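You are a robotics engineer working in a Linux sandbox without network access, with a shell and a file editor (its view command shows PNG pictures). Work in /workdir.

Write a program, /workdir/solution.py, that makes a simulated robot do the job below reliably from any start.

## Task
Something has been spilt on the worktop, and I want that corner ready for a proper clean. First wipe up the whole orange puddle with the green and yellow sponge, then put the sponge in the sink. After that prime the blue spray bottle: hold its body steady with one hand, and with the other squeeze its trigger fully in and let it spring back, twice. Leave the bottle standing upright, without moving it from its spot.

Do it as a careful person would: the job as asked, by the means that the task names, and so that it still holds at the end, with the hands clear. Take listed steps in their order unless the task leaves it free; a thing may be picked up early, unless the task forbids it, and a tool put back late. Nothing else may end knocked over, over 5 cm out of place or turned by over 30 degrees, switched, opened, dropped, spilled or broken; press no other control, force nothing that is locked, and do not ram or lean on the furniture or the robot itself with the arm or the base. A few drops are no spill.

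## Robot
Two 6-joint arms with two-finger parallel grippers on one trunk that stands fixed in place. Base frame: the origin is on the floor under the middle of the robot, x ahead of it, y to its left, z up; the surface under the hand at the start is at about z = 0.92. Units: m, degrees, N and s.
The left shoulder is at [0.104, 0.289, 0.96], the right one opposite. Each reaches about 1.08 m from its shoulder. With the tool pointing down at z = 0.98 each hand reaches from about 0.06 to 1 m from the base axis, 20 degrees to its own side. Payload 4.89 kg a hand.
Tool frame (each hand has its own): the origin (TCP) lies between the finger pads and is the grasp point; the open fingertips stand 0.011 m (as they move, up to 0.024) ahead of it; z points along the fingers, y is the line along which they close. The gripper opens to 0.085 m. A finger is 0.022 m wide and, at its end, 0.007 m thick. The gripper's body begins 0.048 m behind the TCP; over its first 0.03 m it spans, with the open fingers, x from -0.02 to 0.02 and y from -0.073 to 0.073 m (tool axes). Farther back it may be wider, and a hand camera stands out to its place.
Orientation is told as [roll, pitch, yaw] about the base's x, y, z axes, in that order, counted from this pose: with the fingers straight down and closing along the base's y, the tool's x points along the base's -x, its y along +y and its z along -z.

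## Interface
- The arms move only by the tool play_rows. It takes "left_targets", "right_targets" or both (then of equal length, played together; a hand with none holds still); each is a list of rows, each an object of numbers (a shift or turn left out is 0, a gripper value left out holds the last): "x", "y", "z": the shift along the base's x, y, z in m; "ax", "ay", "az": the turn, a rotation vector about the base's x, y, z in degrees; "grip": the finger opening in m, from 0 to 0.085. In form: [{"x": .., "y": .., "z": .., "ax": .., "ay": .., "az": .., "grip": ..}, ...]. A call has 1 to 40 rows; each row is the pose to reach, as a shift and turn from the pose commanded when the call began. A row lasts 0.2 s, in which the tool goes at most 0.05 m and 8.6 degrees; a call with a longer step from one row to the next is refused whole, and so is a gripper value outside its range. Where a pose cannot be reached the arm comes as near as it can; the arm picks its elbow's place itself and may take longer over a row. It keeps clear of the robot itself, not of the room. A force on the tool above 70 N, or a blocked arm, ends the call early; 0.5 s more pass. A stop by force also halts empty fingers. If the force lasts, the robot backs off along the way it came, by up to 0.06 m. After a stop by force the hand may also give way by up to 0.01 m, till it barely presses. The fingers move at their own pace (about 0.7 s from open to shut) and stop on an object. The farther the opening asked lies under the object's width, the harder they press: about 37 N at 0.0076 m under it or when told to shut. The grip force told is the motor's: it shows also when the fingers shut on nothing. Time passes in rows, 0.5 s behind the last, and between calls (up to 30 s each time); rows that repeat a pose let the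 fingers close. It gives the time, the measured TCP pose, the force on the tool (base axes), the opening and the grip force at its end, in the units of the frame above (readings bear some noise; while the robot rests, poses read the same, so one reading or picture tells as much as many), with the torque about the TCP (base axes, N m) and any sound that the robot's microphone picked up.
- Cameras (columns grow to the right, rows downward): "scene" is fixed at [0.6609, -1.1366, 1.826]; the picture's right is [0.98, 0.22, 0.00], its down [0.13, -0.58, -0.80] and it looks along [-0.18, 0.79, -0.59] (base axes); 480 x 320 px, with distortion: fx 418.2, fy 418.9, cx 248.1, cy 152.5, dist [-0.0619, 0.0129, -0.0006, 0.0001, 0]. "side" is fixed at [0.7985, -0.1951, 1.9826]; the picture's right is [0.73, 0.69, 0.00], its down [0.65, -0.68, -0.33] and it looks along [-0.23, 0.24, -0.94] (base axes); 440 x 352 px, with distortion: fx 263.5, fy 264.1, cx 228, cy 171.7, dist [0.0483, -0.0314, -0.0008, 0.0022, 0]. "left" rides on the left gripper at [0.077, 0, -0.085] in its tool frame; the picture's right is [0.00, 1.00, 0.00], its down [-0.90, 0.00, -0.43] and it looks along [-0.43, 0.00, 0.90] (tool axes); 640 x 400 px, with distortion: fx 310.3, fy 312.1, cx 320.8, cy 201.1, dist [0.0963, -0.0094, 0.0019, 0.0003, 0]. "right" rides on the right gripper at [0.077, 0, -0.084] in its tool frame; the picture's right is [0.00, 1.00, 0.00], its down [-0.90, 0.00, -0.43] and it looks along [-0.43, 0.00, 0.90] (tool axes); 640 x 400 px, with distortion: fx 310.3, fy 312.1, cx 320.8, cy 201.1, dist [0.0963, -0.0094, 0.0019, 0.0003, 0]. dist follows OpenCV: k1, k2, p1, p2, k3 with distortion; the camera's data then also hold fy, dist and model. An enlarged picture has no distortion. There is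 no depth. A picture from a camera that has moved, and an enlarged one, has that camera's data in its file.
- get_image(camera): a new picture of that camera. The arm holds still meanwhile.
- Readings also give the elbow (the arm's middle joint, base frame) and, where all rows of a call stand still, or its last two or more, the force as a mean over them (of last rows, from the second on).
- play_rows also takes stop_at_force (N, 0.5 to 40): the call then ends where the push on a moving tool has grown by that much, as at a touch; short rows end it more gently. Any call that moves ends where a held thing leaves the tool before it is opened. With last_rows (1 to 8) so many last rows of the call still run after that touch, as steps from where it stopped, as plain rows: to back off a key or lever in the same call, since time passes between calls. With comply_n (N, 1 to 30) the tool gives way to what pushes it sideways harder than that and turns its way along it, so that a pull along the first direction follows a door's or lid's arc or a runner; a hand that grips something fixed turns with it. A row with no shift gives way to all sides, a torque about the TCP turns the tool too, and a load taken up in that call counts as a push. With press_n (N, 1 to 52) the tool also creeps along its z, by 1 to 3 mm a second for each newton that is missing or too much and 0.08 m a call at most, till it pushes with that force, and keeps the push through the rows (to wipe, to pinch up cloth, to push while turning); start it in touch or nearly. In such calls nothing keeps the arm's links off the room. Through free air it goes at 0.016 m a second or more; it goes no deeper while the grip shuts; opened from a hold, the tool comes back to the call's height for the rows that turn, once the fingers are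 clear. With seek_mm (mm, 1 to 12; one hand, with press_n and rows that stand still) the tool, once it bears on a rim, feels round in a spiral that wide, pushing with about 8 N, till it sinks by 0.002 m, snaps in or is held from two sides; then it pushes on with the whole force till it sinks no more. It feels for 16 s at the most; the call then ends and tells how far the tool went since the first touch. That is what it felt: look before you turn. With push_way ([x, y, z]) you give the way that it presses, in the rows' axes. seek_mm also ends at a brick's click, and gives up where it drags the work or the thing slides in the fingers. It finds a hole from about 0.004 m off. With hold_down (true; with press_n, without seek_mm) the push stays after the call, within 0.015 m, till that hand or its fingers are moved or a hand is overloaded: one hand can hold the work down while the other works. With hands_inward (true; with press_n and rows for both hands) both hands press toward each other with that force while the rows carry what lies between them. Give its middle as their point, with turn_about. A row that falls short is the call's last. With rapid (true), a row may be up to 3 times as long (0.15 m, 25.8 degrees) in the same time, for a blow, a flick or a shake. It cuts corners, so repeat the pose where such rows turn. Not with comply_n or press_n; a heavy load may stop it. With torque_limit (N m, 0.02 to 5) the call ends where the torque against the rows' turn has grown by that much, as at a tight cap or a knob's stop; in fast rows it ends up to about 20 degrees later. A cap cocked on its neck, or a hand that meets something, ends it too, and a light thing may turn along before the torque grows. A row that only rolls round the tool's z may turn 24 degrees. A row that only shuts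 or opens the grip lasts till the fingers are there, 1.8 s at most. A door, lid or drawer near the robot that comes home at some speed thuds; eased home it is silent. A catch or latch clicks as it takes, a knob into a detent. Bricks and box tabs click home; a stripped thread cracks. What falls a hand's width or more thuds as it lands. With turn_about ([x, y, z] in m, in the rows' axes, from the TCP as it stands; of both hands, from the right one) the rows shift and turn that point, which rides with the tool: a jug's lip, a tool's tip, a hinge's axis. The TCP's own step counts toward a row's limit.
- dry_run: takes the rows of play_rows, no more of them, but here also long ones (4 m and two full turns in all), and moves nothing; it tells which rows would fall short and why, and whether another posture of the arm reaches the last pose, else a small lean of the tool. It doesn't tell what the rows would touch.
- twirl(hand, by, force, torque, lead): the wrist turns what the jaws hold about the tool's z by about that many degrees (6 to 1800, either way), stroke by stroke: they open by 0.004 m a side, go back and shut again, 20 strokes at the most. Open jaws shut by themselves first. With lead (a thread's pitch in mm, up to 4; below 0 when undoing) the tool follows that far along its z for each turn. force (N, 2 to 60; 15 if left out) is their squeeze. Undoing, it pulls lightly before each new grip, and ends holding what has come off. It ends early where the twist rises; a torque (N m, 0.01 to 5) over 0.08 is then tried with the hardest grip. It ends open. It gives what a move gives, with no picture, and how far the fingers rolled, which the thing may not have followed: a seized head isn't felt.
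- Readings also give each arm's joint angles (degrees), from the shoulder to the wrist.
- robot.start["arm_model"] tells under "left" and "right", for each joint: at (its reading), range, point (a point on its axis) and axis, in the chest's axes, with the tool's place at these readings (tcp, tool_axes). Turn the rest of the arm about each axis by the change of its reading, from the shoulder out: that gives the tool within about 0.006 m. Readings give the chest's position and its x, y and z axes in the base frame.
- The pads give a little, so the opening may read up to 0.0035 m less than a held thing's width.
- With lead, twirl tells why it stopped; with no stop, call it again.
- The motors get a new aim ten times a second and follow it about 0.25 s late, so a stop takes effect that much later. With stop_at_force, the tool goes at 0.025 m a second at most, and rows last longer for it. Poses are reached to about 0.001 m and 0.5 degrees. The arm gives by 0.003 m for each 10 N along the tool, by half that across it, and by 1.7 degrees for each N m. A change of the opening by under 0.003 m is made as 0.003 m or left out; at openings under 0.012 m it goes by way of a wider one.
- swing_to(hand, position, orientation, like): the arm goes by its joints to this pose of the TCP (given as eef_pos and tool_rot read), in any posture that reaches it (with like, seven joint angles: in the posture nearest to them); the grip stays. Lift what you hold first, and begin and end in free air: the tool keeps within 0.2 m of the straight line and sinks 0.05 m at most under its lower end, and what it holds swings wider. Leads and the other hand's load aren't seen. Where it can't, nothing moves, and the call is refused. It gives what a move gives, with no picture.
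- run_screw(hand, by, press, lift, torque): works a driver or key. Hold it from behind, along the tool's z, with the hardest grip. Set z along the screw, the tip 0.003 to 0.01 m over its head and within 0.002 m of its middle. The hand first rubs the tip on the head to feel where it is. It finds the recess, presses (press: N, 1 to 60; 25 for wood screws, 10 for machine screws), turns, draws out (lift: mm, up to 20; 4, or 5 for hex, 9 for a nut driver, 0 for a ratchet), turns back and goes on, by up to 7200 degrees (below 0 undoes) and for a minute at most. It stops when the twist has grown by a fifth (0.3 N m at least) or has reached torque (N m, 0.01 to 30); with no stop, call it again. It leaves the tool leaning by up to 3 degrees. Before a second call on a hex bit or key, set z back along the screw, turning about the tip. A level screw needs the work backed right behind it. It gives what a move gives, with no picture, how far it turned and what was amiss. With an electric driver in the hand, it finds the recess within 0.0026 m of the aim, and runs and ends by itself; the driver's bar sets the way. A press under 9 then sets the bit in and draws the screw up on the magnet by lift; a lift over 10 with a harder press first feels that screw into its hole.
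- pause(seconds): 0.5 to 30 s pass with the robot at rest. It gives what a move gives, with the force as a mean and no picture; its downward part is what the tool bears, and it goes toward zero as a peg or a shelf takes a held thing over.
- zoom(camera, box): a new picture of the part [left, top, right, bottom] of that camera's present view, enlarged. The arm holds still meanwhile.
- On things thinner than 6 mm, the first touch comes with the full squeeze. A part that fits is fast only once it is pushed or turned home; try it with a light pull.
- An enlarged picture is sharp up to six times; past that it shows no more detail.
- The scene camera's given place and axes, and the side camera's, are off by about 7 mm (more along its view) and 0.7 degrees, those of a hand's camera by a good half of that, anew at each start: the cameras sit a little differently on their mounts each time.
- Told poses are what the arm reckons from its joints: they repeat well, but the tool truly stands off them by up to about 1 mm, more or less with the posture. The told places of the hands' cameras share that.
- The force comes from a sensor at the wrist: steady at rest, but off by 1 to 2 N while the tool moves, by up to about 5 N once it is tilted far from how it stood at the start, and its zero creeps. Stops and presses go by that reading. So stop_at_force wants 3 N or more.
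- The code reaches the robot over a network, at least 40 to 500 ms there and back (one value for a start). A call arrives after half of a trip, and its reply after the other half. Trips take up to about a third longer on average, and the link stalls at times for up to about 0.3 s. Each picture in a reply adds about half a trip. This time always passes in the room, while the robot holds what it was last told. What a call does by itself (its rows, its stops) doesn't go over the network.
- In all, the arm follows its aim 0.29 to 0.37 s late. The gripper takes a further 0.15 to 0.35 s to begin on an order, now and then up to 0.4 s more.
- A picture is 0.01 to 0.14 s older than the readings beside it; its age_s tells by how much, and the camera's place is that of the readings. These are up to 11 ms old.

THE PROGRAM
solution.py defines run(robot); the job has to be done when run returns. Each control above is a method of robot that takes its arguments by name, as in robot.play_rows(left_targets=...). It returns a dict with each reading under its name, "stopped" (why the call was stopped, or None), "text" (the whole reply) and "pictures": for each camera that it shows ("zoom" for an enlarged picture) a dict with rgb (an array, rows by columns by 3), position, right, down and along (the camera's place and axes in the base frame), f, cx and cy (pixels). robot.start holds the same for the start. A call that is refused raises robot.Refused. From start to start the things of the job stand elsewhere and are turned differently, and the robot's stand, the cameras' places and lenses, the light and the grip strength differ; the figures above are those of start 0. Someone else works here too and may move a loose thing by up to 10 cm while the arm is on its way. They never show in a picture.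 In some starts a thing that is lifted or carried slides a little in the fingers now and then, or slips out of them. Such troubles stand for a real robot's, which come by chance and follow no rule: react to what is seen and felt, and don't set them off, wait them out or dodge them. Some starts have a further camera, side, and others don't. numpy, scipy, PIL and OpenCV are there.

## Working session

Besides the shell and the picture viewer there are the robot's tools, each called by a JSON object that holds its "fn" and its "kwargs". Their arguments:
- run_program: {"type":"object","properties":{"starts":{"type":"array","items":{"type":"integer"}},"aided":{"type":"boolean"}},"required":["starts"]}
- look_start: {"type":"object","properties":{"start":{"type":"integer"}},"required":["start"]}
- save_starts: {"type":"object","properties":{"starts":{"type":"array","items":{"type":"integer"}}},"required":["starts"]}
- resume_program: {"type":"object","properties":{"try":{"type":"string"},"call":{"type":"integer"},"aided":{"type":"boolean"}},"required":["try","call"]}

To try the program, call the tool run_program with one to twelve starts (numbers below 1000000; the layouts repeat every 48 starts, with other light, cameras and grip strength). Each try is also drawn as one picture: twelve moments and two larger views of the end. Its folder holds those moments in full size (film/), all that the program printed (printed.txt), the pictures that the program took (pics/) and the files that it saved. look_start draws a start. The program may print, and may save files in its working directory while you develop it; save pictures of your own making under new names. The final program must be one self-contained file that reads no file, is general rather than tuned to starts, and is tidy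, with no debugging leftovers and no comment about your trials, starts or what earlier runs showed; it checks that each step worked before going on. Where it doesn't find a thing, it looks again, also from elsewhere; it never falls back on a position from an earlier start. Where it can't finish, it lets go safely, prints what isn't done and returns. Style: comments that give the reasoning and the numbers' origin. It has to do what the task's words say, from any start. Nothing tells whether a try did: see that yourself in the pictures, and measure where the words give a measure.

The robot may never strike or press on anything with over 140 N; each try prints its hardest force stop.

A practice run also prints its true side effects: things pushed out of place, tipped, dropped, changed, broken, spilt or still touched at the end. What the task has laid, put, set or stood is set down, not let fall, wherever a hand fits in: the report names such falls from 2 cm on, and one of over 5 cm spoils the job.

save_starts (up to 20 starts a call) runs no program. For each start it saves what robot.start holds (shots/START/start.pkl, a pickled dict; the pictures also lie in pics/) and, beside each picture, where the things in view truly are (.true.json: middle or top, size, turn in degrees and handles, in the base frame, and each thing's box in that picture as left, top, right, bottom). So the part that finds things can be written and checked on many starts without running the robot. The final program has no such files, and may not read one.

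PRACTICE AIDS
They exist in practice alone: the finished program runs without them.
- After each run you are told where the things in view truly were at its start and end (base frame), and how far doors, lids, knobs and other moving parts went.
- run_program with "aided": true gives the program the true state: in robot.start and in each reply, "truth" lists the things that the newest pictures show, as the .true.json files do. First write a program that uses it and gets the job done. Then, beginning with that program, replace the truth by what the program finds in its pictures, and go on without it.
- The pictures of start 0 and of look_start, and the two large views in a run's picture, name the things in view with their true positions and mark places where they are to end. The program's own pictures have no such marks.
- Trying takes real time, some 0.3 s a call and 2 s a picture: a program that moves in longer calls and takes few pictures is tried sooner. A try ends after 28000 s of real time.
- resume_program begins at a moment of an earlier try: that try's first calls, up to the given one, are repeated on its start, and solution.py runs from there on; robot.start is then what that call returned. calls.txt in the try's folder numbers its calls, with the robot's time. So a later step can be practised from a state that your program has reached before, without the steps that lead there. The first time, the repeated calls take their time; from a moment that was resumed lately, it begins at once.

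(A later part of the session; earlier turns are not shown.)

```bash
cd /workdir && cat src/c_rig.py
```

```text
# ------------------------------------------------------------------- motion
def between(start, end, step, turn=8.0):
    """Poses on the straight way from start to end, both included."""
    shift = end[0] - start[0]
    vector = Rotation.from_matrix(end[1] @ start[1].T).as_rotvec()
    count = int(max(np.linalg.norm(shift) / step, np.degrees(np.linalg.norm(vector)) / turn)) + 1
    return [(start[0] + share * shift, Rotation.from_rotvec(share * vector).as_matrix() @ start[1])
            for share in np.linspace(0, 1, count + 1)]


def backed(pose, distance):
    """The pose drawn back along the fingers."""
    return pose[0] - distance * pose[1][:, 2], pose[1]


def raised(pose, height):
    return pose[0] + height * UP, pose[1]


class Rig:
    """The robot, its newest readings and what it knows of its surroundings."""
    STEP, TURN = 0.04, 7.0      # per row, under the limits of 0.05 m and 8.6 degrees
    BERTH = 0.035               # the gap sought on the way from place to place

    def __init__(self, robot):
        self.robot = robot
        self.reading = robot.start
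        self.arms = {hand: Arm(hand, robot.start) for hand in HANDS}
        self.load = {hand: np.zeros((0, 5)) for hand in HANDS}  # balls in the tool frame
        self.mounting = {hand: mounting_error(View(robot.start["pictures"][hand]), *self.pose(hand)) for hand in HANDS}
        self.sink = None
        self.bottle = None
        self.random = np.random.default_rng(0)

    def pose(self, hand):
        turn = Rotation.from_euler("xyz", self.reading[hand + "_tool_rot"], degrees=True)
        return np.array(self.reading[hand + "_eef_pos"]), turn.as_matrix() * [-1, 1, -1]

    def joints(self, hand):
        return np.array(self.reading[hand + "_joint angles"])[Arm.MOVING]

    def gap(self, hand):
        return min(self.reading[hand + "_finger_gap"], OPEN)

    def squeeze(self, hand):
        return self.reading[hand + "_gripper_force"]

    def look(self, camera, bare=False):
        """A new view, with the arms masked out unless bare."""
        view = View(self.robot.get_image(camera=camera)["pictures"][camera])
        if camera in HANDS:
            if self.mounting[camera] is None and self.gap(camera) > OPEN - 0.001:
                self.mounting[camera] = mounting_error(view, *self.pose(camera))
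            if self.mounting[camera] is not None:
                view.origin = view.origin + self.pose(camera)[1] @ self.mounting[camera]
        if bare:
            return view
        centres, radii, _ = zip(*map(self.balls, HANDS))
        return view.behind_balls(np.hstack(centres)[0], np.hstack(radii) + 0.002)

    def balls(self, hand, q=None, opening=None):
        tool = np.vstack([hand_balls(self.gap(hand) if opening is None else opening), self.load[hand]])
        return self.arms[hand].balls(self.joints(hand) if q is None else q, tool)

    def clearance(self, hand, q, opening=None, close=(), alone=False):
        """Least gap around the arm for each posture in q. Name in close what the
        hand is to work at, "worktop" or "bottle": the fingers may touch that, and
        at the bottle the hand is granted 0.02 m. With alone, the other arm is left out."""
        centres, radii, parts = self.balls(hand, q, opening)
        boxes, near = [TRUNK], {}
        if self.sink is not None:
            boxes.append(FITTINGS + np.r_[self.sink, 0])
            near["worktop"] = worktop_distance(centres, self.sink)
        if self.bottle is None:
            boxes.append(UNSEEN)
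        else:
            near["bottle"] = bottle_distance(centres, self.bottle)
        boxes = np.concatenate(boxes)
        gaps = box_distance(centres[:, :, None], boxes[:, 0], boxes[:, 1]).min(axis=-1)
        for name, distance in near.items():
            if name in close:
                distance = distance + np.select([parts == FINGER, parts == HAND], [np.inf, 0.02 * (name == "bottle")])
            gaps = np.minimum(gaps, distance)
        gaps = (gaps - radii).min(axis=1)
        own = [(centres[:, pick], radii[pick], parts[pick]) for pick in (parts >= WRIST, parts == UPPER_ARM)]
        gaps = np.minimum(gaps, gap_between(*own))
        if not alone:
            gaps = np.minimum(gaps, gap_between((centres, radii, parts), self.balls(OTHER[hand])))
        return gaps

    def postures(self, hand, poses):
        """Joint vectors along a run of poses, or None if the arm cannot follow."""
        q = [self.arms[hand].inverse(*pose) for pose in poses]
        if any(one is None for one in q) or (len(q) > 1 and abs(np.diff(q, axis=0)).max() > 100):
            return None
        return np.array(q)

    def room_for(self, hand, poses, **options):
        q = self.postures(hand, poses)
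        return -1.0 if q is None else float(self.clearance(hand, q, **options).min())

    def effort(self, hand, pose):
        """Degrees that the joint with the longest way has to turn for a pose."""
        return float(abs(self.arms[hand].inverse(*pose) - self.joints(hand)).max())

    def play(self, hand, poses, grip=None, **options):
        """Run through poses, one a row. Tells whether stop_at_force ended it."""
        end = poses[-1][0]
        while poses:
            tcp, axes = self.pose(hand)
            rows = []
            for place, turned in poses[:40]:
                turn = Rotation.from_matrix(turned @ axes.T).as_rotvec(degrees=True)
                if rows and np.linalg.norm(turn) > 170:     # a rotation vector flips at 180
                    break
                rows.append(dict(zip(("x", "y", "z", "ax", "ay", "az"), map(float, np.r_[place - tcp, turn]))))
            if grip is not None:
                rows[0]["grip"] = float(grip)
            self.reading = self.robot.play_rows(**{hand + "_targets": rows}, **options)
            if self.reading["stopped"]:
                if "stop_at_force" in options:
                    return True
                raise Surprise(f"the {hand} hand was stopped: {self.reading['stopped']}")
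            poses = poses[len(rows):]
        if np.linalg.norm(self.pose(hand)[0] - end) > (0.03 if "press_n" in options else 0.012):
            raise Surprise(f"the {hand} hand fell short of its aim")
        return False

    def line(self, hand, pose, step=0.015, **options):
        """Go straight to a pose; step sets the pace."""
        return self.play(hand, between(self.pose(hand), pose, step, 4.0)[1:] + [pose], **options)

    def grip(self, hand, opening):
        """The standing rows outlast the fingers' late start and their 0.7 s."""
        self.reading = self.robot.play_rows(**{hand + "_targets": [{"grip": float(opening)}] + [{}] * 4})

    def rest(self, seconds):
        self.reading = self.robot.pause(seconds=seconds)

    def route(self, hand, goal):
        """A free way to the goal posture, straight in joint space between at most
        two stops, or None. A load goes low and stays over the worktop or the
        sink, so that it does not fall far if it slips."""
        arm, start, laden = self.arms[hand], self.joints(hand), len(self.load[hand]) > 0
        ends = self.clearance(hand, np.array([start, goal]))
        stops = [start, goal]
        poses = []
        for end in zip(*arm.forward(np.array(stops))):      # over either end, or drawn back from it
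            poses += [raised(end, height) for height in (0.06, 0.14, 0.24, 0.36)]
            poses += [backed(end, 0.1), (end[0] + 0.07 * np.cross(UP, end[1][:, 1]), end[1])]
        for count in range(80):                             # anywhere between, aside or higher up
            tcp, axes = (f[0] for f in arm.forward(start + self.random.random() * (goal - start)))
            highest = (0.04, 0.4, 0.4)[count % 3]
            poses.append((tcp + self.random.uniform((-0.2, -0.2, 0.0), (0.2, 0.2, highest)), axes))
        for q in (arm.inverse(*pose) for pose in poses):
            if q is not None and self.clearance(hand, q)[0] > self.BERTH:
                stops.append(q)
        others = range(2, len(stops))
        ways = [(0, 1)] + [(0, i, 1) for i in others] + [(0, i, j, 1) for i in others for j in others if i != j]
        places = arm.forward(np.array(stops))[0]
        lengths = np.linalg.norm((np.array(stops)[:, None] - stops) * (1, 1, 1, 0.5, 0.5, 0.2), axis=-1) + 3
        ways.sort(key=lambda way: lengths[way[:-1], way[1:]].sum() + laden * 500 * places[way, 2].max())
        free = {}

        def leg_is_free(i, j):
            if (i, j) not in free:
                q = np.linspace(stops[i], stops[j], int(abs(stops[i] - stops[j]).max() / 2) + 12)
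                # Where an end is tighter than the berth, the gap has to widen away from it.
                tcp, need = arm.forward(q)[0], self.BERTH
                for index, end in ((i, tcp[0]), (j, tcp[-1])):
                    if index < 2:
                        need = np.minimum(need, ends[index] - 0.004 + 0.08 * np.linalg.norm(tcp - end, axis=1))
                over = not laden or tcp[:, 0].min() > min(self.sink[0] + FRONT_EDGE + 0.07, places[:2, 0].min()) - 0.005
                free[i, j] = over and bool(np.all(self.clearance(hand, q) >= need))
            return free[i, j]

        for way in ways:
            if free.get(way[:2], True) and free.get(way[-2:], True) and all(map(leg_is_free, way, way[1:])):
                return [stops[i] for i in way]
        return None

    def travel(self, hand, pose, grip=None):
        """Take the hand through free air to a pose."""
        arm = self.arms[hand]
        goal = arm.inverse(*pose)
        if goal is not None and grip is None and self.effort(hand, pose) < 1:
            return
        way = None if goal is None else self.route(hand, goal)
        if way is None:
            raise Surprise(f"the {hand} hand has no free way to {np.round(pose[0], 2)}")
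        poses = []
        for a, b in zip(way, way[1:]):
            # Eased legs: the arm follows late and would cut a corner taken at speed.
            for count in range(3, 200):
                share = (1 - np.cos(np.linspace(0, np.pi, count + 1))) / 2
                places, turns = arm.forward(a + share[:, None] * (b - a))
                swing = Rotation.from_matrix(turns[1:] @ turns[:-1].transpose(0, 2, 1)).magnitude()
                if (np.linalg.norm(np.diff(places, axis=0), axis=1).max() < self.STEP
                        and np.degrees(swing.max()) < self.TURN):
                    break
            poses += list(zip(places[1:], turns[1:]))
        self.play(hand, poses + [pose], grip)
```

```bash
cd /workdir && sed -n 1,420p src/d_job.py
```

```text
# ------------------------------------------------------------------ looking
class Scout:
    """Finds the things, and notices when someone has moved the bottle."""
    HIGH = 1.34     # the fingertips clear the bottle (1.19) and the tap (1.235) by a hand's width

    def __init__(self, rig):
        self.rig = rig
        self.fixed = [name for name in ("scene", "side") if name in rig.robot.start["pictures"]]
        self.spill = None
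        self.sponge = None
        self.watched = None     # the bottle as the right hand's camera alone has it

    def lookout(self, along=-0.10):
        """Over the sink, from where the right hand's camera sees the whole corner."""
        return np.r_[self.rig.sink + (-0.14, along), 1.32], aim(80, 44)

    def overhead(self, along, azimuth=0):
        """Over the worktop, so far along it from the sink, with the camera looking down."""
        return np.r_[self.rig.sink + (-0.15, along), 1.36], aim(azimuth, 98)

    def find_sink(self):
        rig = self.rig
        for hand in HANDS:
            tcp, axes = rig.pose(hand)
            rig.line(hand, (np.r_[tcp[:2], max(tcp[2], self.HIGH)], axes), step=0.03, grip=OPEN)
        views = []
        for place in ((0.49, -0.20), (0.42, -0.30), (0.45, -0.10)):     # the sink is before the right arm
            rig.travel("right", (np.r_[place, 1.37], aim(0, 98)))
            views.append(rig.look("right"))
            rig.sink = find_sink(views)
            if rig.sink is not None:
                self.spill = Spill(rig.sink)
                return
            views += map(rig.look, self.fixed)
        raise Trouble("the sink was not found")

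    def survey(self, sponge=False, spill=False):
        """Find the bottle, and the sponge and the puddle if they are asked for,
        from more and more places till all of them are found."""
        rig = self.rig
        if rig.room_for("right", [self.lookout()]) > rig.BERTH:
            rig.travel("right", self.lookout())
        if rig.bottle is not None:      # the left hand may be low: it needs the bottle's place to get away
            rough = find_bottle([rig.look(name) for name in ["right"] + self.fixed], rig.sink, lead=0)
            rig.bottle = rig.bottle if rough is None else rough
        left, missing = [], ["bottle"]
        for along, azimuth in ((0.36, 0), (0.66, 0), (0.15, -30), (0.52, 60), (0.52, -60)):
            pose = self.overhead(along, azimuth)
            if rig.room_for("left", [pose]) < rig.BERTH:
                continue
            rig.travel("left", pose)
            left.append(rig.look("left"))
            if len(left) < 2:
                continue
            rig.travel("right", self.lookout())
            right = rig.look("right")
            # Old views are let go, in case a thing was moved since.
            views = left[-2:] + [right] + (list(map(rig.look, self.fixed)) if len(left) > 3 else [])
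            bottle = find_bottle(views, rig.sink)
            if bottle is None:
                continue
            rig.bottle, self.watched = bottle, follow_bottle([right], bottle)
            if sponge:
                self.sponge = self.find_sponge(views) or self.find_sponge(left[-1:])
            if spill:
                for view in left[-2:]:
                    self.spill.take_in(view, bottle)
                self.spill.tidy()
            missing = [name for name, lacking in (("sponge", sponge and self.sponge is None),
                                                  ("puddle", spill and not self.spill.site.any())) if lacking]
            if not missing:
                return
        raise Trouble("not found: the " + " and the ".join(missing))

    def find_sponge(self, views):
        """The bottle is masked, for its label has yellow and green tones."""
        views = [view.behind(bottle_pieces(self.rig.bottle), 2) for view in views]
        return find_sponge(views, self.rig.sink, self.sponge)

    def watch_bottle(self):
        """Make sure from the lookout that the bottle stands where it stood."""
        view = self.rig.look("right")
        if self.watched is None:
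            self.watched = follow_bottle([view], self.rig.bottle)
            return
        match = Match([view], bottle_table, np.r_[self.watched[:2], TOP])
        if match.share(bottle_pieces(self.watched), BLUE)[1] > 12:     # else the left arm hides it
            if not stands_at(follow_bottle([view], self.watched), self.watched, 0.02, 25):
                raise Surprise("the bottle has been moved")


def stands_at(bottle, place, distance, degrees):
    return (bottle is not None and np.linalg.norm(bottle[:2] - place[:2]) < distance
            and abs(wrap(bottle[2] - place[2])) < degrees)


# ------------------------------------------------------------------- wiping
class Wiper:
    """The left hand's work with the sponge."""
    LIFT = 0.055    # how high the sponge is carried
    DEPTH = TOP - BASIN_FLOOR + LIFT
    PRESS = 6.0     # N on the worktop: it lays the sponge flat without crushing it
    # Gap left to the bottle's foot, round by round. The bottle's place is known to
    # about 0.004 m, so the last rounds go as far as a light brush.
    GAPS = (0.008, 0.003, -0.001, -0.004)

    def __init__(self, rig, scout):
        self.rig, self.scout = rig, scout
        self.held = False
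        self.size = self.dip = self.ahead = None    # the sponge in the hand; its middle is ahead of the TCP
        self.rounds = 0
        self.wiped = self.clean = self.stowed = False

    @staticmethod
    def pose(foot, azimuth, size, dip, ahead):
        """The hand's pose on a sponge. The pads reach 0.023 m under the TCP, so
        at the sponge's top they take it deep and stay off the worktop."""
        return foot + (size[2] - 0.001) * UP - ahead * heading(azimuth), aim(azimuth, dip)

    def resting(self, foot, azimuth):
        return self.pose(foot, azimuth, self.size, self.dip, self.ahead)

    def azimuth(self):
        return bearing(self.rig.pose("left")[1][:, 1]) - 90

    def work(self):
        """Go on from where the work stands till the sponge is in the sink."""
        self.scout.survey(sponge=not self.held, spill=not self.wiped)
        while not self.wiped:
            if not self.held:
                self.take()
            self.wipe_round()
        if not self.held:
            self.take()
        self.stow()

    def choose_grasp(self, sponge):
        """A hand that leans back leaves the sponge's front end free to go right up
        to the bottle; the other grips are for a sponge that lies awkwardly."""
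        options = []
        for azimuth in (sponge.yaw, sponge.yaw + 180):
            for dip, ahead, liking in ((75, 0.006, 0.0), (90, 0.0, -0.012), (62, 0.012, -0.012), (62, 0.028, -0.025)):
                grasp = (azimuth, sponge.size, dip, min(ahead, sponge.size[0] / 2 - 0.017))
                pose = self.pose(sponge.foot, *grasp)
                room = self.rig.room_for("left", [raised(pose, h) for h in (0, 0.04, 0.11)],
                                         opening=OPEN, close=("worktop",))
                if room > 0.004:
                    options.append((min(room, 0.035) + liking - 5e-5 * self.rig.effort("left", pose), grasp))
        if not options:
            raise Trouble("the hand has no room at the sponge")
        return max(options, key=lambda option: option[0])[1]

    def come_down_on_sponge(self):
        """Lower the open hand round the sponge, looking at each stage. Tells
        whether it got there; if not, the sponge's new place is noted."""
        rig, scout = self.rig, self.scout
        azimuth, self.size, self.dip, self.ahead = self.choose_grasp(scout.sponge)
        for height, tolerance in ((0.11, 0.025), (0.04, 0.012), (0.0, 0.008)):
            before = scout.sponge
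            pose = raised(self.resting(before.foot, azimuth), height)
            touched = False
            if height > 0.1:
                rig.travel("left", pose, OPEN)
            elif height > 0:
                rig.line("left", pose)
            else:
                touched = rig.line("left", pose, stop_at_force=5)
            if height > 0:
                scout.watch_bottle()
            sponge = scout.find_sponge([rig.look("left")])
            if sponge is None and height == 0 and not touched:
                break       # from so close it may not show well; the grip will tell
            scout.sponge = sponge
            if sponge is None:
                raise Surprise("the sponge is not where it was")
            turn = wrap(sponge.yaw - azimuth, 180)
            if (touched or np.linalg.norm(sponge.foot - before.foot) > tolerance or abs(turn) > 15
                    or (sponge.size != self.size).any()):
                rig.line("left", raised(pose, 0.11 - height))
                return False
            azimuth += turn
        return True

    def take(self):
        rig = self.rig
        if not any(self.come_down_on_sponge() for _ in range(4)):
            raise Surprise("the hand did not get round the sponge")
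        tcp, axes = rig.pose("left")
        foot, frame = self.scout.sponge.foot, yawed(self.azimuth())
        self.ahead = float((foot - tcp) @ frame[:, 0])
        # Squashed by a third, the sponge is held with about 10 N and keeps its shape.
        rig.grip("left", 0.67 * self.size[1])
        radius = 0.016
        steps = [np.linspace(radius - 0.002, side - radius + 0.002, int(side / 0.02)) - side / 2 for side in self.size]
        inner = np.array(np.meshgrid(*steps)).reshape(3, -1).T + self.size[2] / 2 * UP
        centres = (foot + inner @ frame.T - tcp) @ axes
        rig.load["left"] = np.c_[centres, np.tile((radius, FINGER), (len(centres), 1))]
        self.held = True
        self.lift()

    def lift(self):
        self.rig.line("left", raised(self.rig.pose("left"), self.LIFT))
        if not self.gripping():
            raise Surprise("the sponge is not in the hand")

    def gripping(self):
        """Fingers that stand at their opening on nothing read about 0.1 N."""
        return self.rig.squeeze("left") > 1.5

    def release(self):
        self.rig.grip("left", OPEN)
        self.held, self.rig.load["left"] = False, np.zeros((0, 5))

    def set_down(self):
        """Lower the sponge onto what is under it, let go and rise."""
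        rig = self.rig
        tcp, axes = rig.pose("left")
        floor = BASIN_FLOOR if (abs(tcp[:2] - rig.sink) < BASIN).all() else TOP
        load = rig.load["left"]
        down = raised((tcp, axes), floor - (tcp[2] + load[:, :3] @ axes[2] - load[:, 3]).min())
        if tcp[2] > down[0][2] + 0.03:
            rig.line("left", raised(down, 0.025))
        # 5 N also lays a sponge flat that has come to hang askew.
        rig.line("left", raised(down, -0.012), stop_at_force=5)
        self.release()
        rig.line("left", raised(down, TOP - floor + self.LIFT + 0.03), step=0.025)

    def recover(self):
        """After a surprise: let things settle, and bring the hand off the worktop."""
        rig = self.rig
        rig.rest(1.0)
        if not (self.held and self.gripping()):
            self.release()
        pose = rig.pose("left")
        if pose[0][2] < TOP + 0.10:
            rig.line("left", raised(pose, TOP + 0.12 - pose[0][2]))

    def free_lanes(self, middle, gap):
        """The straight runs that the sponge can make sideways without meeting the
        bottle or leaving the worktop: azimuth, offset along it, first and last
        offset across it, all counted from middle."""
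        rig = self.rig
        along, across = np.arange(-0.10, 0.101, 0.003), np.arange(-0.15, 0.151, 0.005)
        edge = np.linspace(-0.5, 0.5, 7)
        outline = np.array([p for a in edge for b in (-0.5, 0.5) for p in ((a, b, 0.4), (b, a, 0.4))]) * self.size
        hand = hand_balls(rig.gap("left"))
        lanes = []
        for azimuth in rig.bottle[2] + np.arange(0, 360, 15):
            frame = yawed(azimuth)
            feet = middle + along[:, None, None] * frame[:, 0] + across[:, None] * frame[:, 1]
            tcp, axes = self.resting(np.zeros(3), azimuth)
            free = feet[..., 0] > rig.sink[0] + FRONT_EDGE + 0.045
            if np.linalg.norm(middle[:2] - rig.bottle[:2]) < 0.40:
                sponge_gaps = bottle_distance(feet[:, :, None] + outline @ frame.T, rig.bottle)
                hand_gaps = bottle_distance(feet[:, :, None] + tcp + hand[:, :3] @ axes.T, rig.bottle) - hand[:, 3]
                free &= (sponge_gaps.min(axis=-1) > gap) & (hand_gaps.min(axis=-1) > 0.010)
            for offset, row in zip(along, free):
                bounds = np.flatnonzero(np.diff(np.r_[0, row, 0])).reshape(-1, 2)
                lanes += [(azimuth, offset, across[first], across[last - 1]) for first, last in bounds]
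        return lanes

    def best_stroke(self, lanes, middle, worth):
        """The stroke that passes over most of what is due (worth tells how much
        each cell of the map counts): its end poses and its cells, or None."""
        rig, cells = self.rig, self.scout.spill.cells
        due = worth > 0
        # The sponge's last 4 mm all round are not relied on.
        length, width = self.size[:2] / 2 - 0.004
        options, places, now = [], {}, self.azimuth()
        for azimuth, offset, first, last in lanes:
            if azimuth not in places:
                places[azimuth] = ((cells[due] - middle) @ yawed(azimuth)).T
            along, across, _ = places[azimuth]
            # A cell counts where the sponge rubs over it for 0.02 m, each way.
            swept = (abs(along - offset) < length) & (
                np.minimum(last, across + width) - np.maximum(first, across - width) >= 0.02)
            if swept.any():
                ends = max(first, across[swept].min() - width), min(last, across[swept].max() + width)
                gain = worth[due][swept].sum() * (1 - abs(wrap(azimuth - now)) / 720)
                options.append((gain - 20 * abs(offset - along[swept].mean()), azimuth, offset, ends, swept))
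        options.sort(key=lambda option: -option[0])
        for gain, azimuth, offset, ends, swept in options[:400]:
            if gain < 2:
                break
            poses = [self.resting(middle + yawed(azimuth) @ (offset, end, 0), azimuth) for end in ends]
            poses.sort(key=lambda pose: -np.linalg.norm(pose[0][:2] - rig.bottle[:2]))     # the roomier end first
            way = [raised(poses[0], self.LIFT)] + between(*poses, 0.03)
            if rig.room_for("left", way, close=("worktop", "bottle")) > 0.025:
                passed = np.zeros(due.shape, bool)
                passed[due] = swept
                return poses, passed
        return None

    def wipe_round(self):
        """Wipe all that is orange or has not been seen, and 0.012 m round it
        against the cameras' error; then look whether anything is left."""
        rig, spill = self.rig, self.scout.spill
        due = spill.orange | spill.unseen(rig.bottle)
        if due.any():
            worth = np.where(due, 1.0, 0.1 * spill.around(due, 0.012))
            middle = spill.cells[due].mean(axis=0)
            lanes = self.free_lanes(middle, self.GAPS[self.rounds])
            for _ in range(6):
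                stroke = self.best_stroke(lanes, middle, worth)
                if stroke is None:
                    break
                (first, last), passed = stroke
                self.scout.watch_bottle()
                rig.travel("left", raised(first, self.LIFT))
                rig.line("left", raised(first, 0.004))
                there = between(first, last, 0.012)
                rig.play("left", [first] * 2 + there + there[::-1], press_n=self.PRESS, push_way=[0, 0, -1])
                self.lift()
                worth[passed], spill.orange[passed] = 0, False
        self.inspect()
        self.rounds += 1
        self.clean = not spill.orange.any() and spill.unseen(rig.bottle).sum() < 0.02 * spill.site.sum()
        self.wiped = self.clean or self.rounds == len(self.GAPS)

    def inspect(self):
        """Look at the puddle's site anew, past the sponge and the bottle."""
        rig, spill = self.rig, self.scout.spill
        spill.forget()
        for count in range(4):
            view = rig.look("left")
            spill.take_in(view, rig.bottle)
            spill.tidy()
            unseen = spill.cells[spill.unseen(rig.bottle)]
            if len(unseen) < 0.005 * spill.site.sum() or count == 3:
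                break
            now, options = rig.pose("left"), []
            for turn in (0, -45, 45, -90, 90):
                for side in range(0, 360, 30):
                    for reach in (0.11, 0.15, 0.19):
                        foot = unseen.mean(axis=0) + reach * heading(side) + 0.12 * UP
                        pose = self.resting(foot, self.azimuth() + turn)
                        if foot[0] > rig.sink[0] + FRONT_EDGE + 0.10 and rig.room_for("left", [pose]) > rig.BERTH:
                            planned = view.carried(now, pose).behind(bottle_pieces(rig.bottle), 2)
                            options.append((planned.sample(planned.free, unseen)[1].mean() - abs(turn) / 900, pose))
            gain, pose = max(options, key=lambda option: option[0], default=(0, None))
            if gain < 0.1:
                break
            rig.travel("left", pose)

    def choose_bed(self):
        """The hand's pose with the sponge on the sink's floor. To get past a bottle
        by the rim, the hand may lean so that one end of the sponge lands first."""
        rig, options = self.rig, []
        spots = plane(-0.08, 0.081, -0.16, 0.161, 0.04).reshape(-1, 3)[:, :2]
        for lean in (0, -12, 12):
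            for spot in spots:
                for azimuth in range(0, 360, 20):
                    foot = np.r_[rig.sink + spot, BASIN_FLOOR + self.size[0] / 2 * np.sin(np.radians(abs(lean)))]
                    tcp, axes = self.resting(foot, azimuth)
                    turn = Rotation.from_rotvec(lean * axes[:, 1], degrees=True).as_matrix()
                    pose = foot + turn @ (tcp - foot), turn @ axes
                    room = rig.room_for("left", [raised(pose, h) for h in np.linspace(0, self.DEPTH + 0.03, 6)],
                                        opening=OPEN, close=("worktop",), alone=True)
                    if room > 0.012:
                        dislike = 5e-5 * rig.effort("left", pose) + 0.04 * abs(spot[1] - 0.12) + 5e-4 * abs(lean)
                        options.append((min(room, 0.04) - dislike, pose))
            if any(score > 0.022 for score, _ in options):
                break
        if not options:
            raise Trouble("the hand has no room in the sink")
        return max(options, key=lambda option: option[0])[1]

    def stow(self):
        """Set the sponge down on the sink's floor and see that it lies there."""
        rig, scout = self.rig, self.scout
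        bed = self.choose_bed()
        scout.watch_bottle()
        rig.travel("right", scout.lookout(-0.42))
        rig.travel("left", raised(bed, self.DEPTH))
        if not self.gripping():
            raise Surprise("the sponge is not in the hand")
        self.set_down()
        scout.sponge = scout.find_sponge([rig.look("left")])
        if scout.sponge is None or scout.sponge.foot[2] > BASIN_FLOOR:
            raise Surprise("the sponge is not seen in the sink")
        self.stowed = True


# ------------------------------------------------------------------ priming
def hold_pose(bottle, end, dip, depth, height):
    """The hand on the body's flat sides, from behind (end 0) or from the front
    (180), with the TCP depth short of the bottle's axis."""
    azimuth = bottle[2] + end
    return np.r_[bottle[:2], TOP + height] - depth * heading(azimuth), aim(azimuth, dip)


def pinch_pose(bottle, side, skew, dip, pressed=False):
    """The hand from one side, one finger before the trigger and one behind the
    collar, so that the squeeze does not push the bottle. The pads' upper edges
    pass 0.005 m under the head. The TCP is midway between the collar's back
    (-0.0155) and the trigger's front (0.047, or 0.035 once it is in)."""
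    azimuth, slope = bottle[2] + side + skew, np.radians(dip)
    deeper = 0.02 * abs(np.sin(np.radians(skew)))
    height = 0.220 - 0.011 / np.cos(slope) - (0.012 + deeper) * np.tan(slope)
    middle = (0.0095 if pressed else 0.0155) * heading(bottle[2])
    return np.r_[bottle[:2], TOP + height] + middle + deeper * heading(azimuth), aim(azimuth, dip)


class Primer:
    """Both hands' work on the bottle."""
    STANDOFF = 0.12     # where a hand waits and looks: its fingertips are 0.06 m or more from the bottle
    # Ways to hold and to pinch, each with what it is liked less than the best, in m of gap.
    HOLDS = [((end, dip, depth, height), 1.2 * (depth - 0.022) + 1e-4 * abs(dip - 30) + 0.15 * (0.085 - height))
             for end in (0, 180) for dip in (24, 30, 40, 50, 60) for depth in (0.022, 0.032, 0.042)
             for height in (0.085, 0.065, 0.045)]
    PINCHES = [((side, skew, dip), 6e-4 * abs(skew) + 2e-4 * abs(dip - 20))
               for side in (-90, 90) for skew in (0, -10, 10, -20, 20) for dip in (10, 20, 30, 40)]

    def __init__(self, rig, scout):
        self.rig, self.scout = rig, scout
        self.close = []     # the hands at the bottle, in the order of their coming
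        self.squeezes = 0
        self.spot = None    # where the bottle belongs while it is out of place
```

```bash
cd /workdir && sed -n '421,$p' src/d_job.py
```

```text
        self.done = False

    def reachable(self, hand, bottle, ways, pose_of):
        """The ways that a hand has room for at a bottle so placed: what each
        scores, the way, and the arm's balls there and at the standoff."""
        rig, found = copy.copy(self.rig), []
        rig.bottle = bottle
        for way, dislike in ways:
            pose = pose_of(bottle, *way)
            q = rig.postures(hand, [backed(pose, distance) for distance in (0, 0.04, self.STANDOFF)])
            if q is not None:
                room = rig.clearance(hand, q, OPEN, close=("bottle",), alone=True).min()
                if room > 0.018:
                    found.append((min(room, 0.04) - dislike, way, rig.balls(hand, q, OPEN)))
        return sorted(found, key=lambda entry: -entry[0])

    def plan(self, bottle):
        """The holding hand, its way to hold and the other's way to pinch, or None."""
        options = []
        for holder in HANDS:
            holds = self.reachable(holder, bottle, self.HOLDS, hold_pose)
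            pinches = self.reachable(OTHER[holder], bottle, self.PINCHES, pinch_pose) if holds else []
            for hold_score, hold, held in holds:
                for pinch_score, pinch, pinched in pinches:
                    # The holder goes in while the other waits, and then holds while that goes in.
                    gap = gap_between((held[0][[2, 1, 0, 0, 0]],) + held[1:],
                                      (pinched[0][[2, 2, 2, 1, 0]],) + pinched[1:]).min()
                    if gap > 0.012:
                        options.append((hold_score + pinch_score + min(gap, 0.04), holder, hold, pinch))
        return max(options, key=lambda option: option[0])[1:] if options else None

    def follow(self, hands, turn=8.0):
        """Correct the bottle's pose from close by."""
        rig = self.rig
        bottle = follow_bottle([rig.look(hand) for hand in hands], rig.bottle, turn)
        if not stands_at(bottle, rig.bottle, 0.02, 20):
            raise Surprise("the bottle is not where it was")
        rig.bottle = bottle

    def hold(self, hand, way):
        """From the standoff, take the body; the other hand's camera looks on."""
        rig = self.rig
        self.close.append(hand)
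        rig.line(hand, backed(hold_pose(rig.bottle, *way), 0.075), step=0.01)
        self.follow(HANDS)
        rig.line(hand, hold_pose(rig.bottle, *way), step=0.008)
        rig.grip(hand, 0.045)       # 0.011 m under the body's thickness: the full grip
        if not self.holding(hand):
            rig.rest(0.6)
            if not self.holding(hand):
                raise Surprise("the hand did not get hold of the bottle")
        # The flat pads have turned the bottle in line with the hand.
        rig.bottle[2] = bearing(rig.pose(hand)[1][:, 1]) - 90 - way[0]

    def holding(self, hand):
        return 0.047 < self.rig.gap(hand) < 0.062 and self.rig.squeeze(hand) > 8

    def pump(self, hand, way):
        """One squeeze and its release, counted once the trigger was felt fully in."""
        rig = self.rig
        rig.line(hand, pinch_pose(rig.bottle, *way), grip=0.068)
        rig.line(hand, pinch_pose(rig.bottle, *way, pressed=True), grip=0.035)
        rig.rest(0.8)
        # At its stop the trigger's front is 0.052 m from the collar's back (at rest
        # 0.062, the collar alone 0.031), and its spring alone takes up to 13 N.
        gap, force = rig.gap(hand), rig.squeeze(hand)
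        angle = trigger_angle(rig.look(hand, bare=True), rig.bottle)
        fully_in = 0.042 < gap < 0.056 and force > 10 and (angle is None or angle > 0.75 * STROKE)
        held = self.holding(OTHER[hand])
        note("pump", gap, force, angle, held, rig.gap(OTHER[hand]), rig.squeeze(OTHER[hand]))
        rig.line(hand, pinch_pose(rig.bottle, *way), grip=OPEN)
        rig.rest(1.0)
        if not (fully_in and held):
            raise Surprise("the trigger did not go fully in" if held else "the hold on the bottle gave way")
        self.squeezes += 1
        angle = trigger_angle(rig.look(hand, bare=True), rig.bottle)
        note("released", angle)
        if angle is not None and angle > 0.5 * STROKE:
            raise Trouble("the trigger did not spring back")

    def withdraw(self):
        """Open the hands at the bottle and draw them straight back, the holding one last."""
        rig = self.rig
        while self.close:
            hand = self.close.pop()
            if rig.gap(hand) < OPEN - 0.003:
                rig.grip(hand, OPEN)
            way = between(rig.pose(hand), backed(rig.pose(hand), self.STANDOFF), 0.012)[1:]
            while len(way) > 5 and rig.postures(hand, way) is None:
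                way.pop()
            rig.play(hand, way)

    def prime(self, holder, hold, pinch):
        rig, pincher = self.rig, OTHER[holder]
        poses = {holder: hold_pose(rig.bottle, *hold), pincher: pinch_pose(rig.bottle, *pinch)}
        self.scout.watch_bottle()
        rig.travel("left", backed(poses["left"], self.STANDOFF), OPEN)
        self.follow(HANDS)
        rig.travel("right", backed(poses["right"], self.STANDOFF), OPEN)
        self.follow(HANDS)
        self.hold(holder, hold)
        self.follow([pincher], turn=0)
        self.close.append(pincher)
        rig.line(pincher, backed(pinch_pose(rig.bottle, *pinch), 0.06), step=0.012)
        self.follow([pincher], turn=0)
        rig.line(pincher, pinch_pose(rig.bottle, *pinch), step=0.008)
        while self.squeezes < 2:
            self.pump(pincher, pinch)
        self.withdraw()

    def work(self):
        rig = self.rig
        self.scout.survey()
        if self.squeezes < 2:
            plan = self.plan(rig.bottle)
            note("plan", plan)
            if plan is None:
                raise Trouble("the two hands cannot both reach the bottle")
            spot = rig.bottle.copy()
            self.prime(*plan)
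            self.follow(HANDS)
            note("moved", rig.bottle - spot)
        self.done = True
        rig.travel("right", self.scout.lookout())
        rig.travel("left", self.scout.overhead(0.66))


# ------------------------------------------------------------------ the job
def persist(work, recover, attempts):
    """Do the work; after each surprise, recover and take it up again."""
    for _ in range(attempts):
        try:
            return work()
        except Surprise as surprise:
            print(f"Looking again: {surprise}.")
            recover()
    raise Trouble("too much went wrong in a row")


def run(robot):
    rig = Rig(robot)
    scout = Scout(rig)
    wiper, primer = Wiper(rig, scout), Primer(rig, scout)
    try:
        scout.find_sink()
        persist(wiper.work, wiper.recover, 8)
        persist(primer.work, primer.withdraw, 5)
    except (Trouble, robot.Refused) as trouble:
        print(f"Stopping: {trouble}.")
        try:
            primer.withdraw()
            if wiper.held:
                wiper.set_down()
        except (Trouble, robot.Refused) as trouble:
            print(f"Could not draw back: {trouble}.")
    steps = {"wipe up the whole puddle": wiper.clean, "put the sponge in the sink": wiper.stowed,
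             "prime the bottle and leave it on its spot": primer.done}
    undone = [step for step, done in steps.items() if not done]
    print("Not done: " + "; ".join(undone) + "." if undone else "All done.")
```

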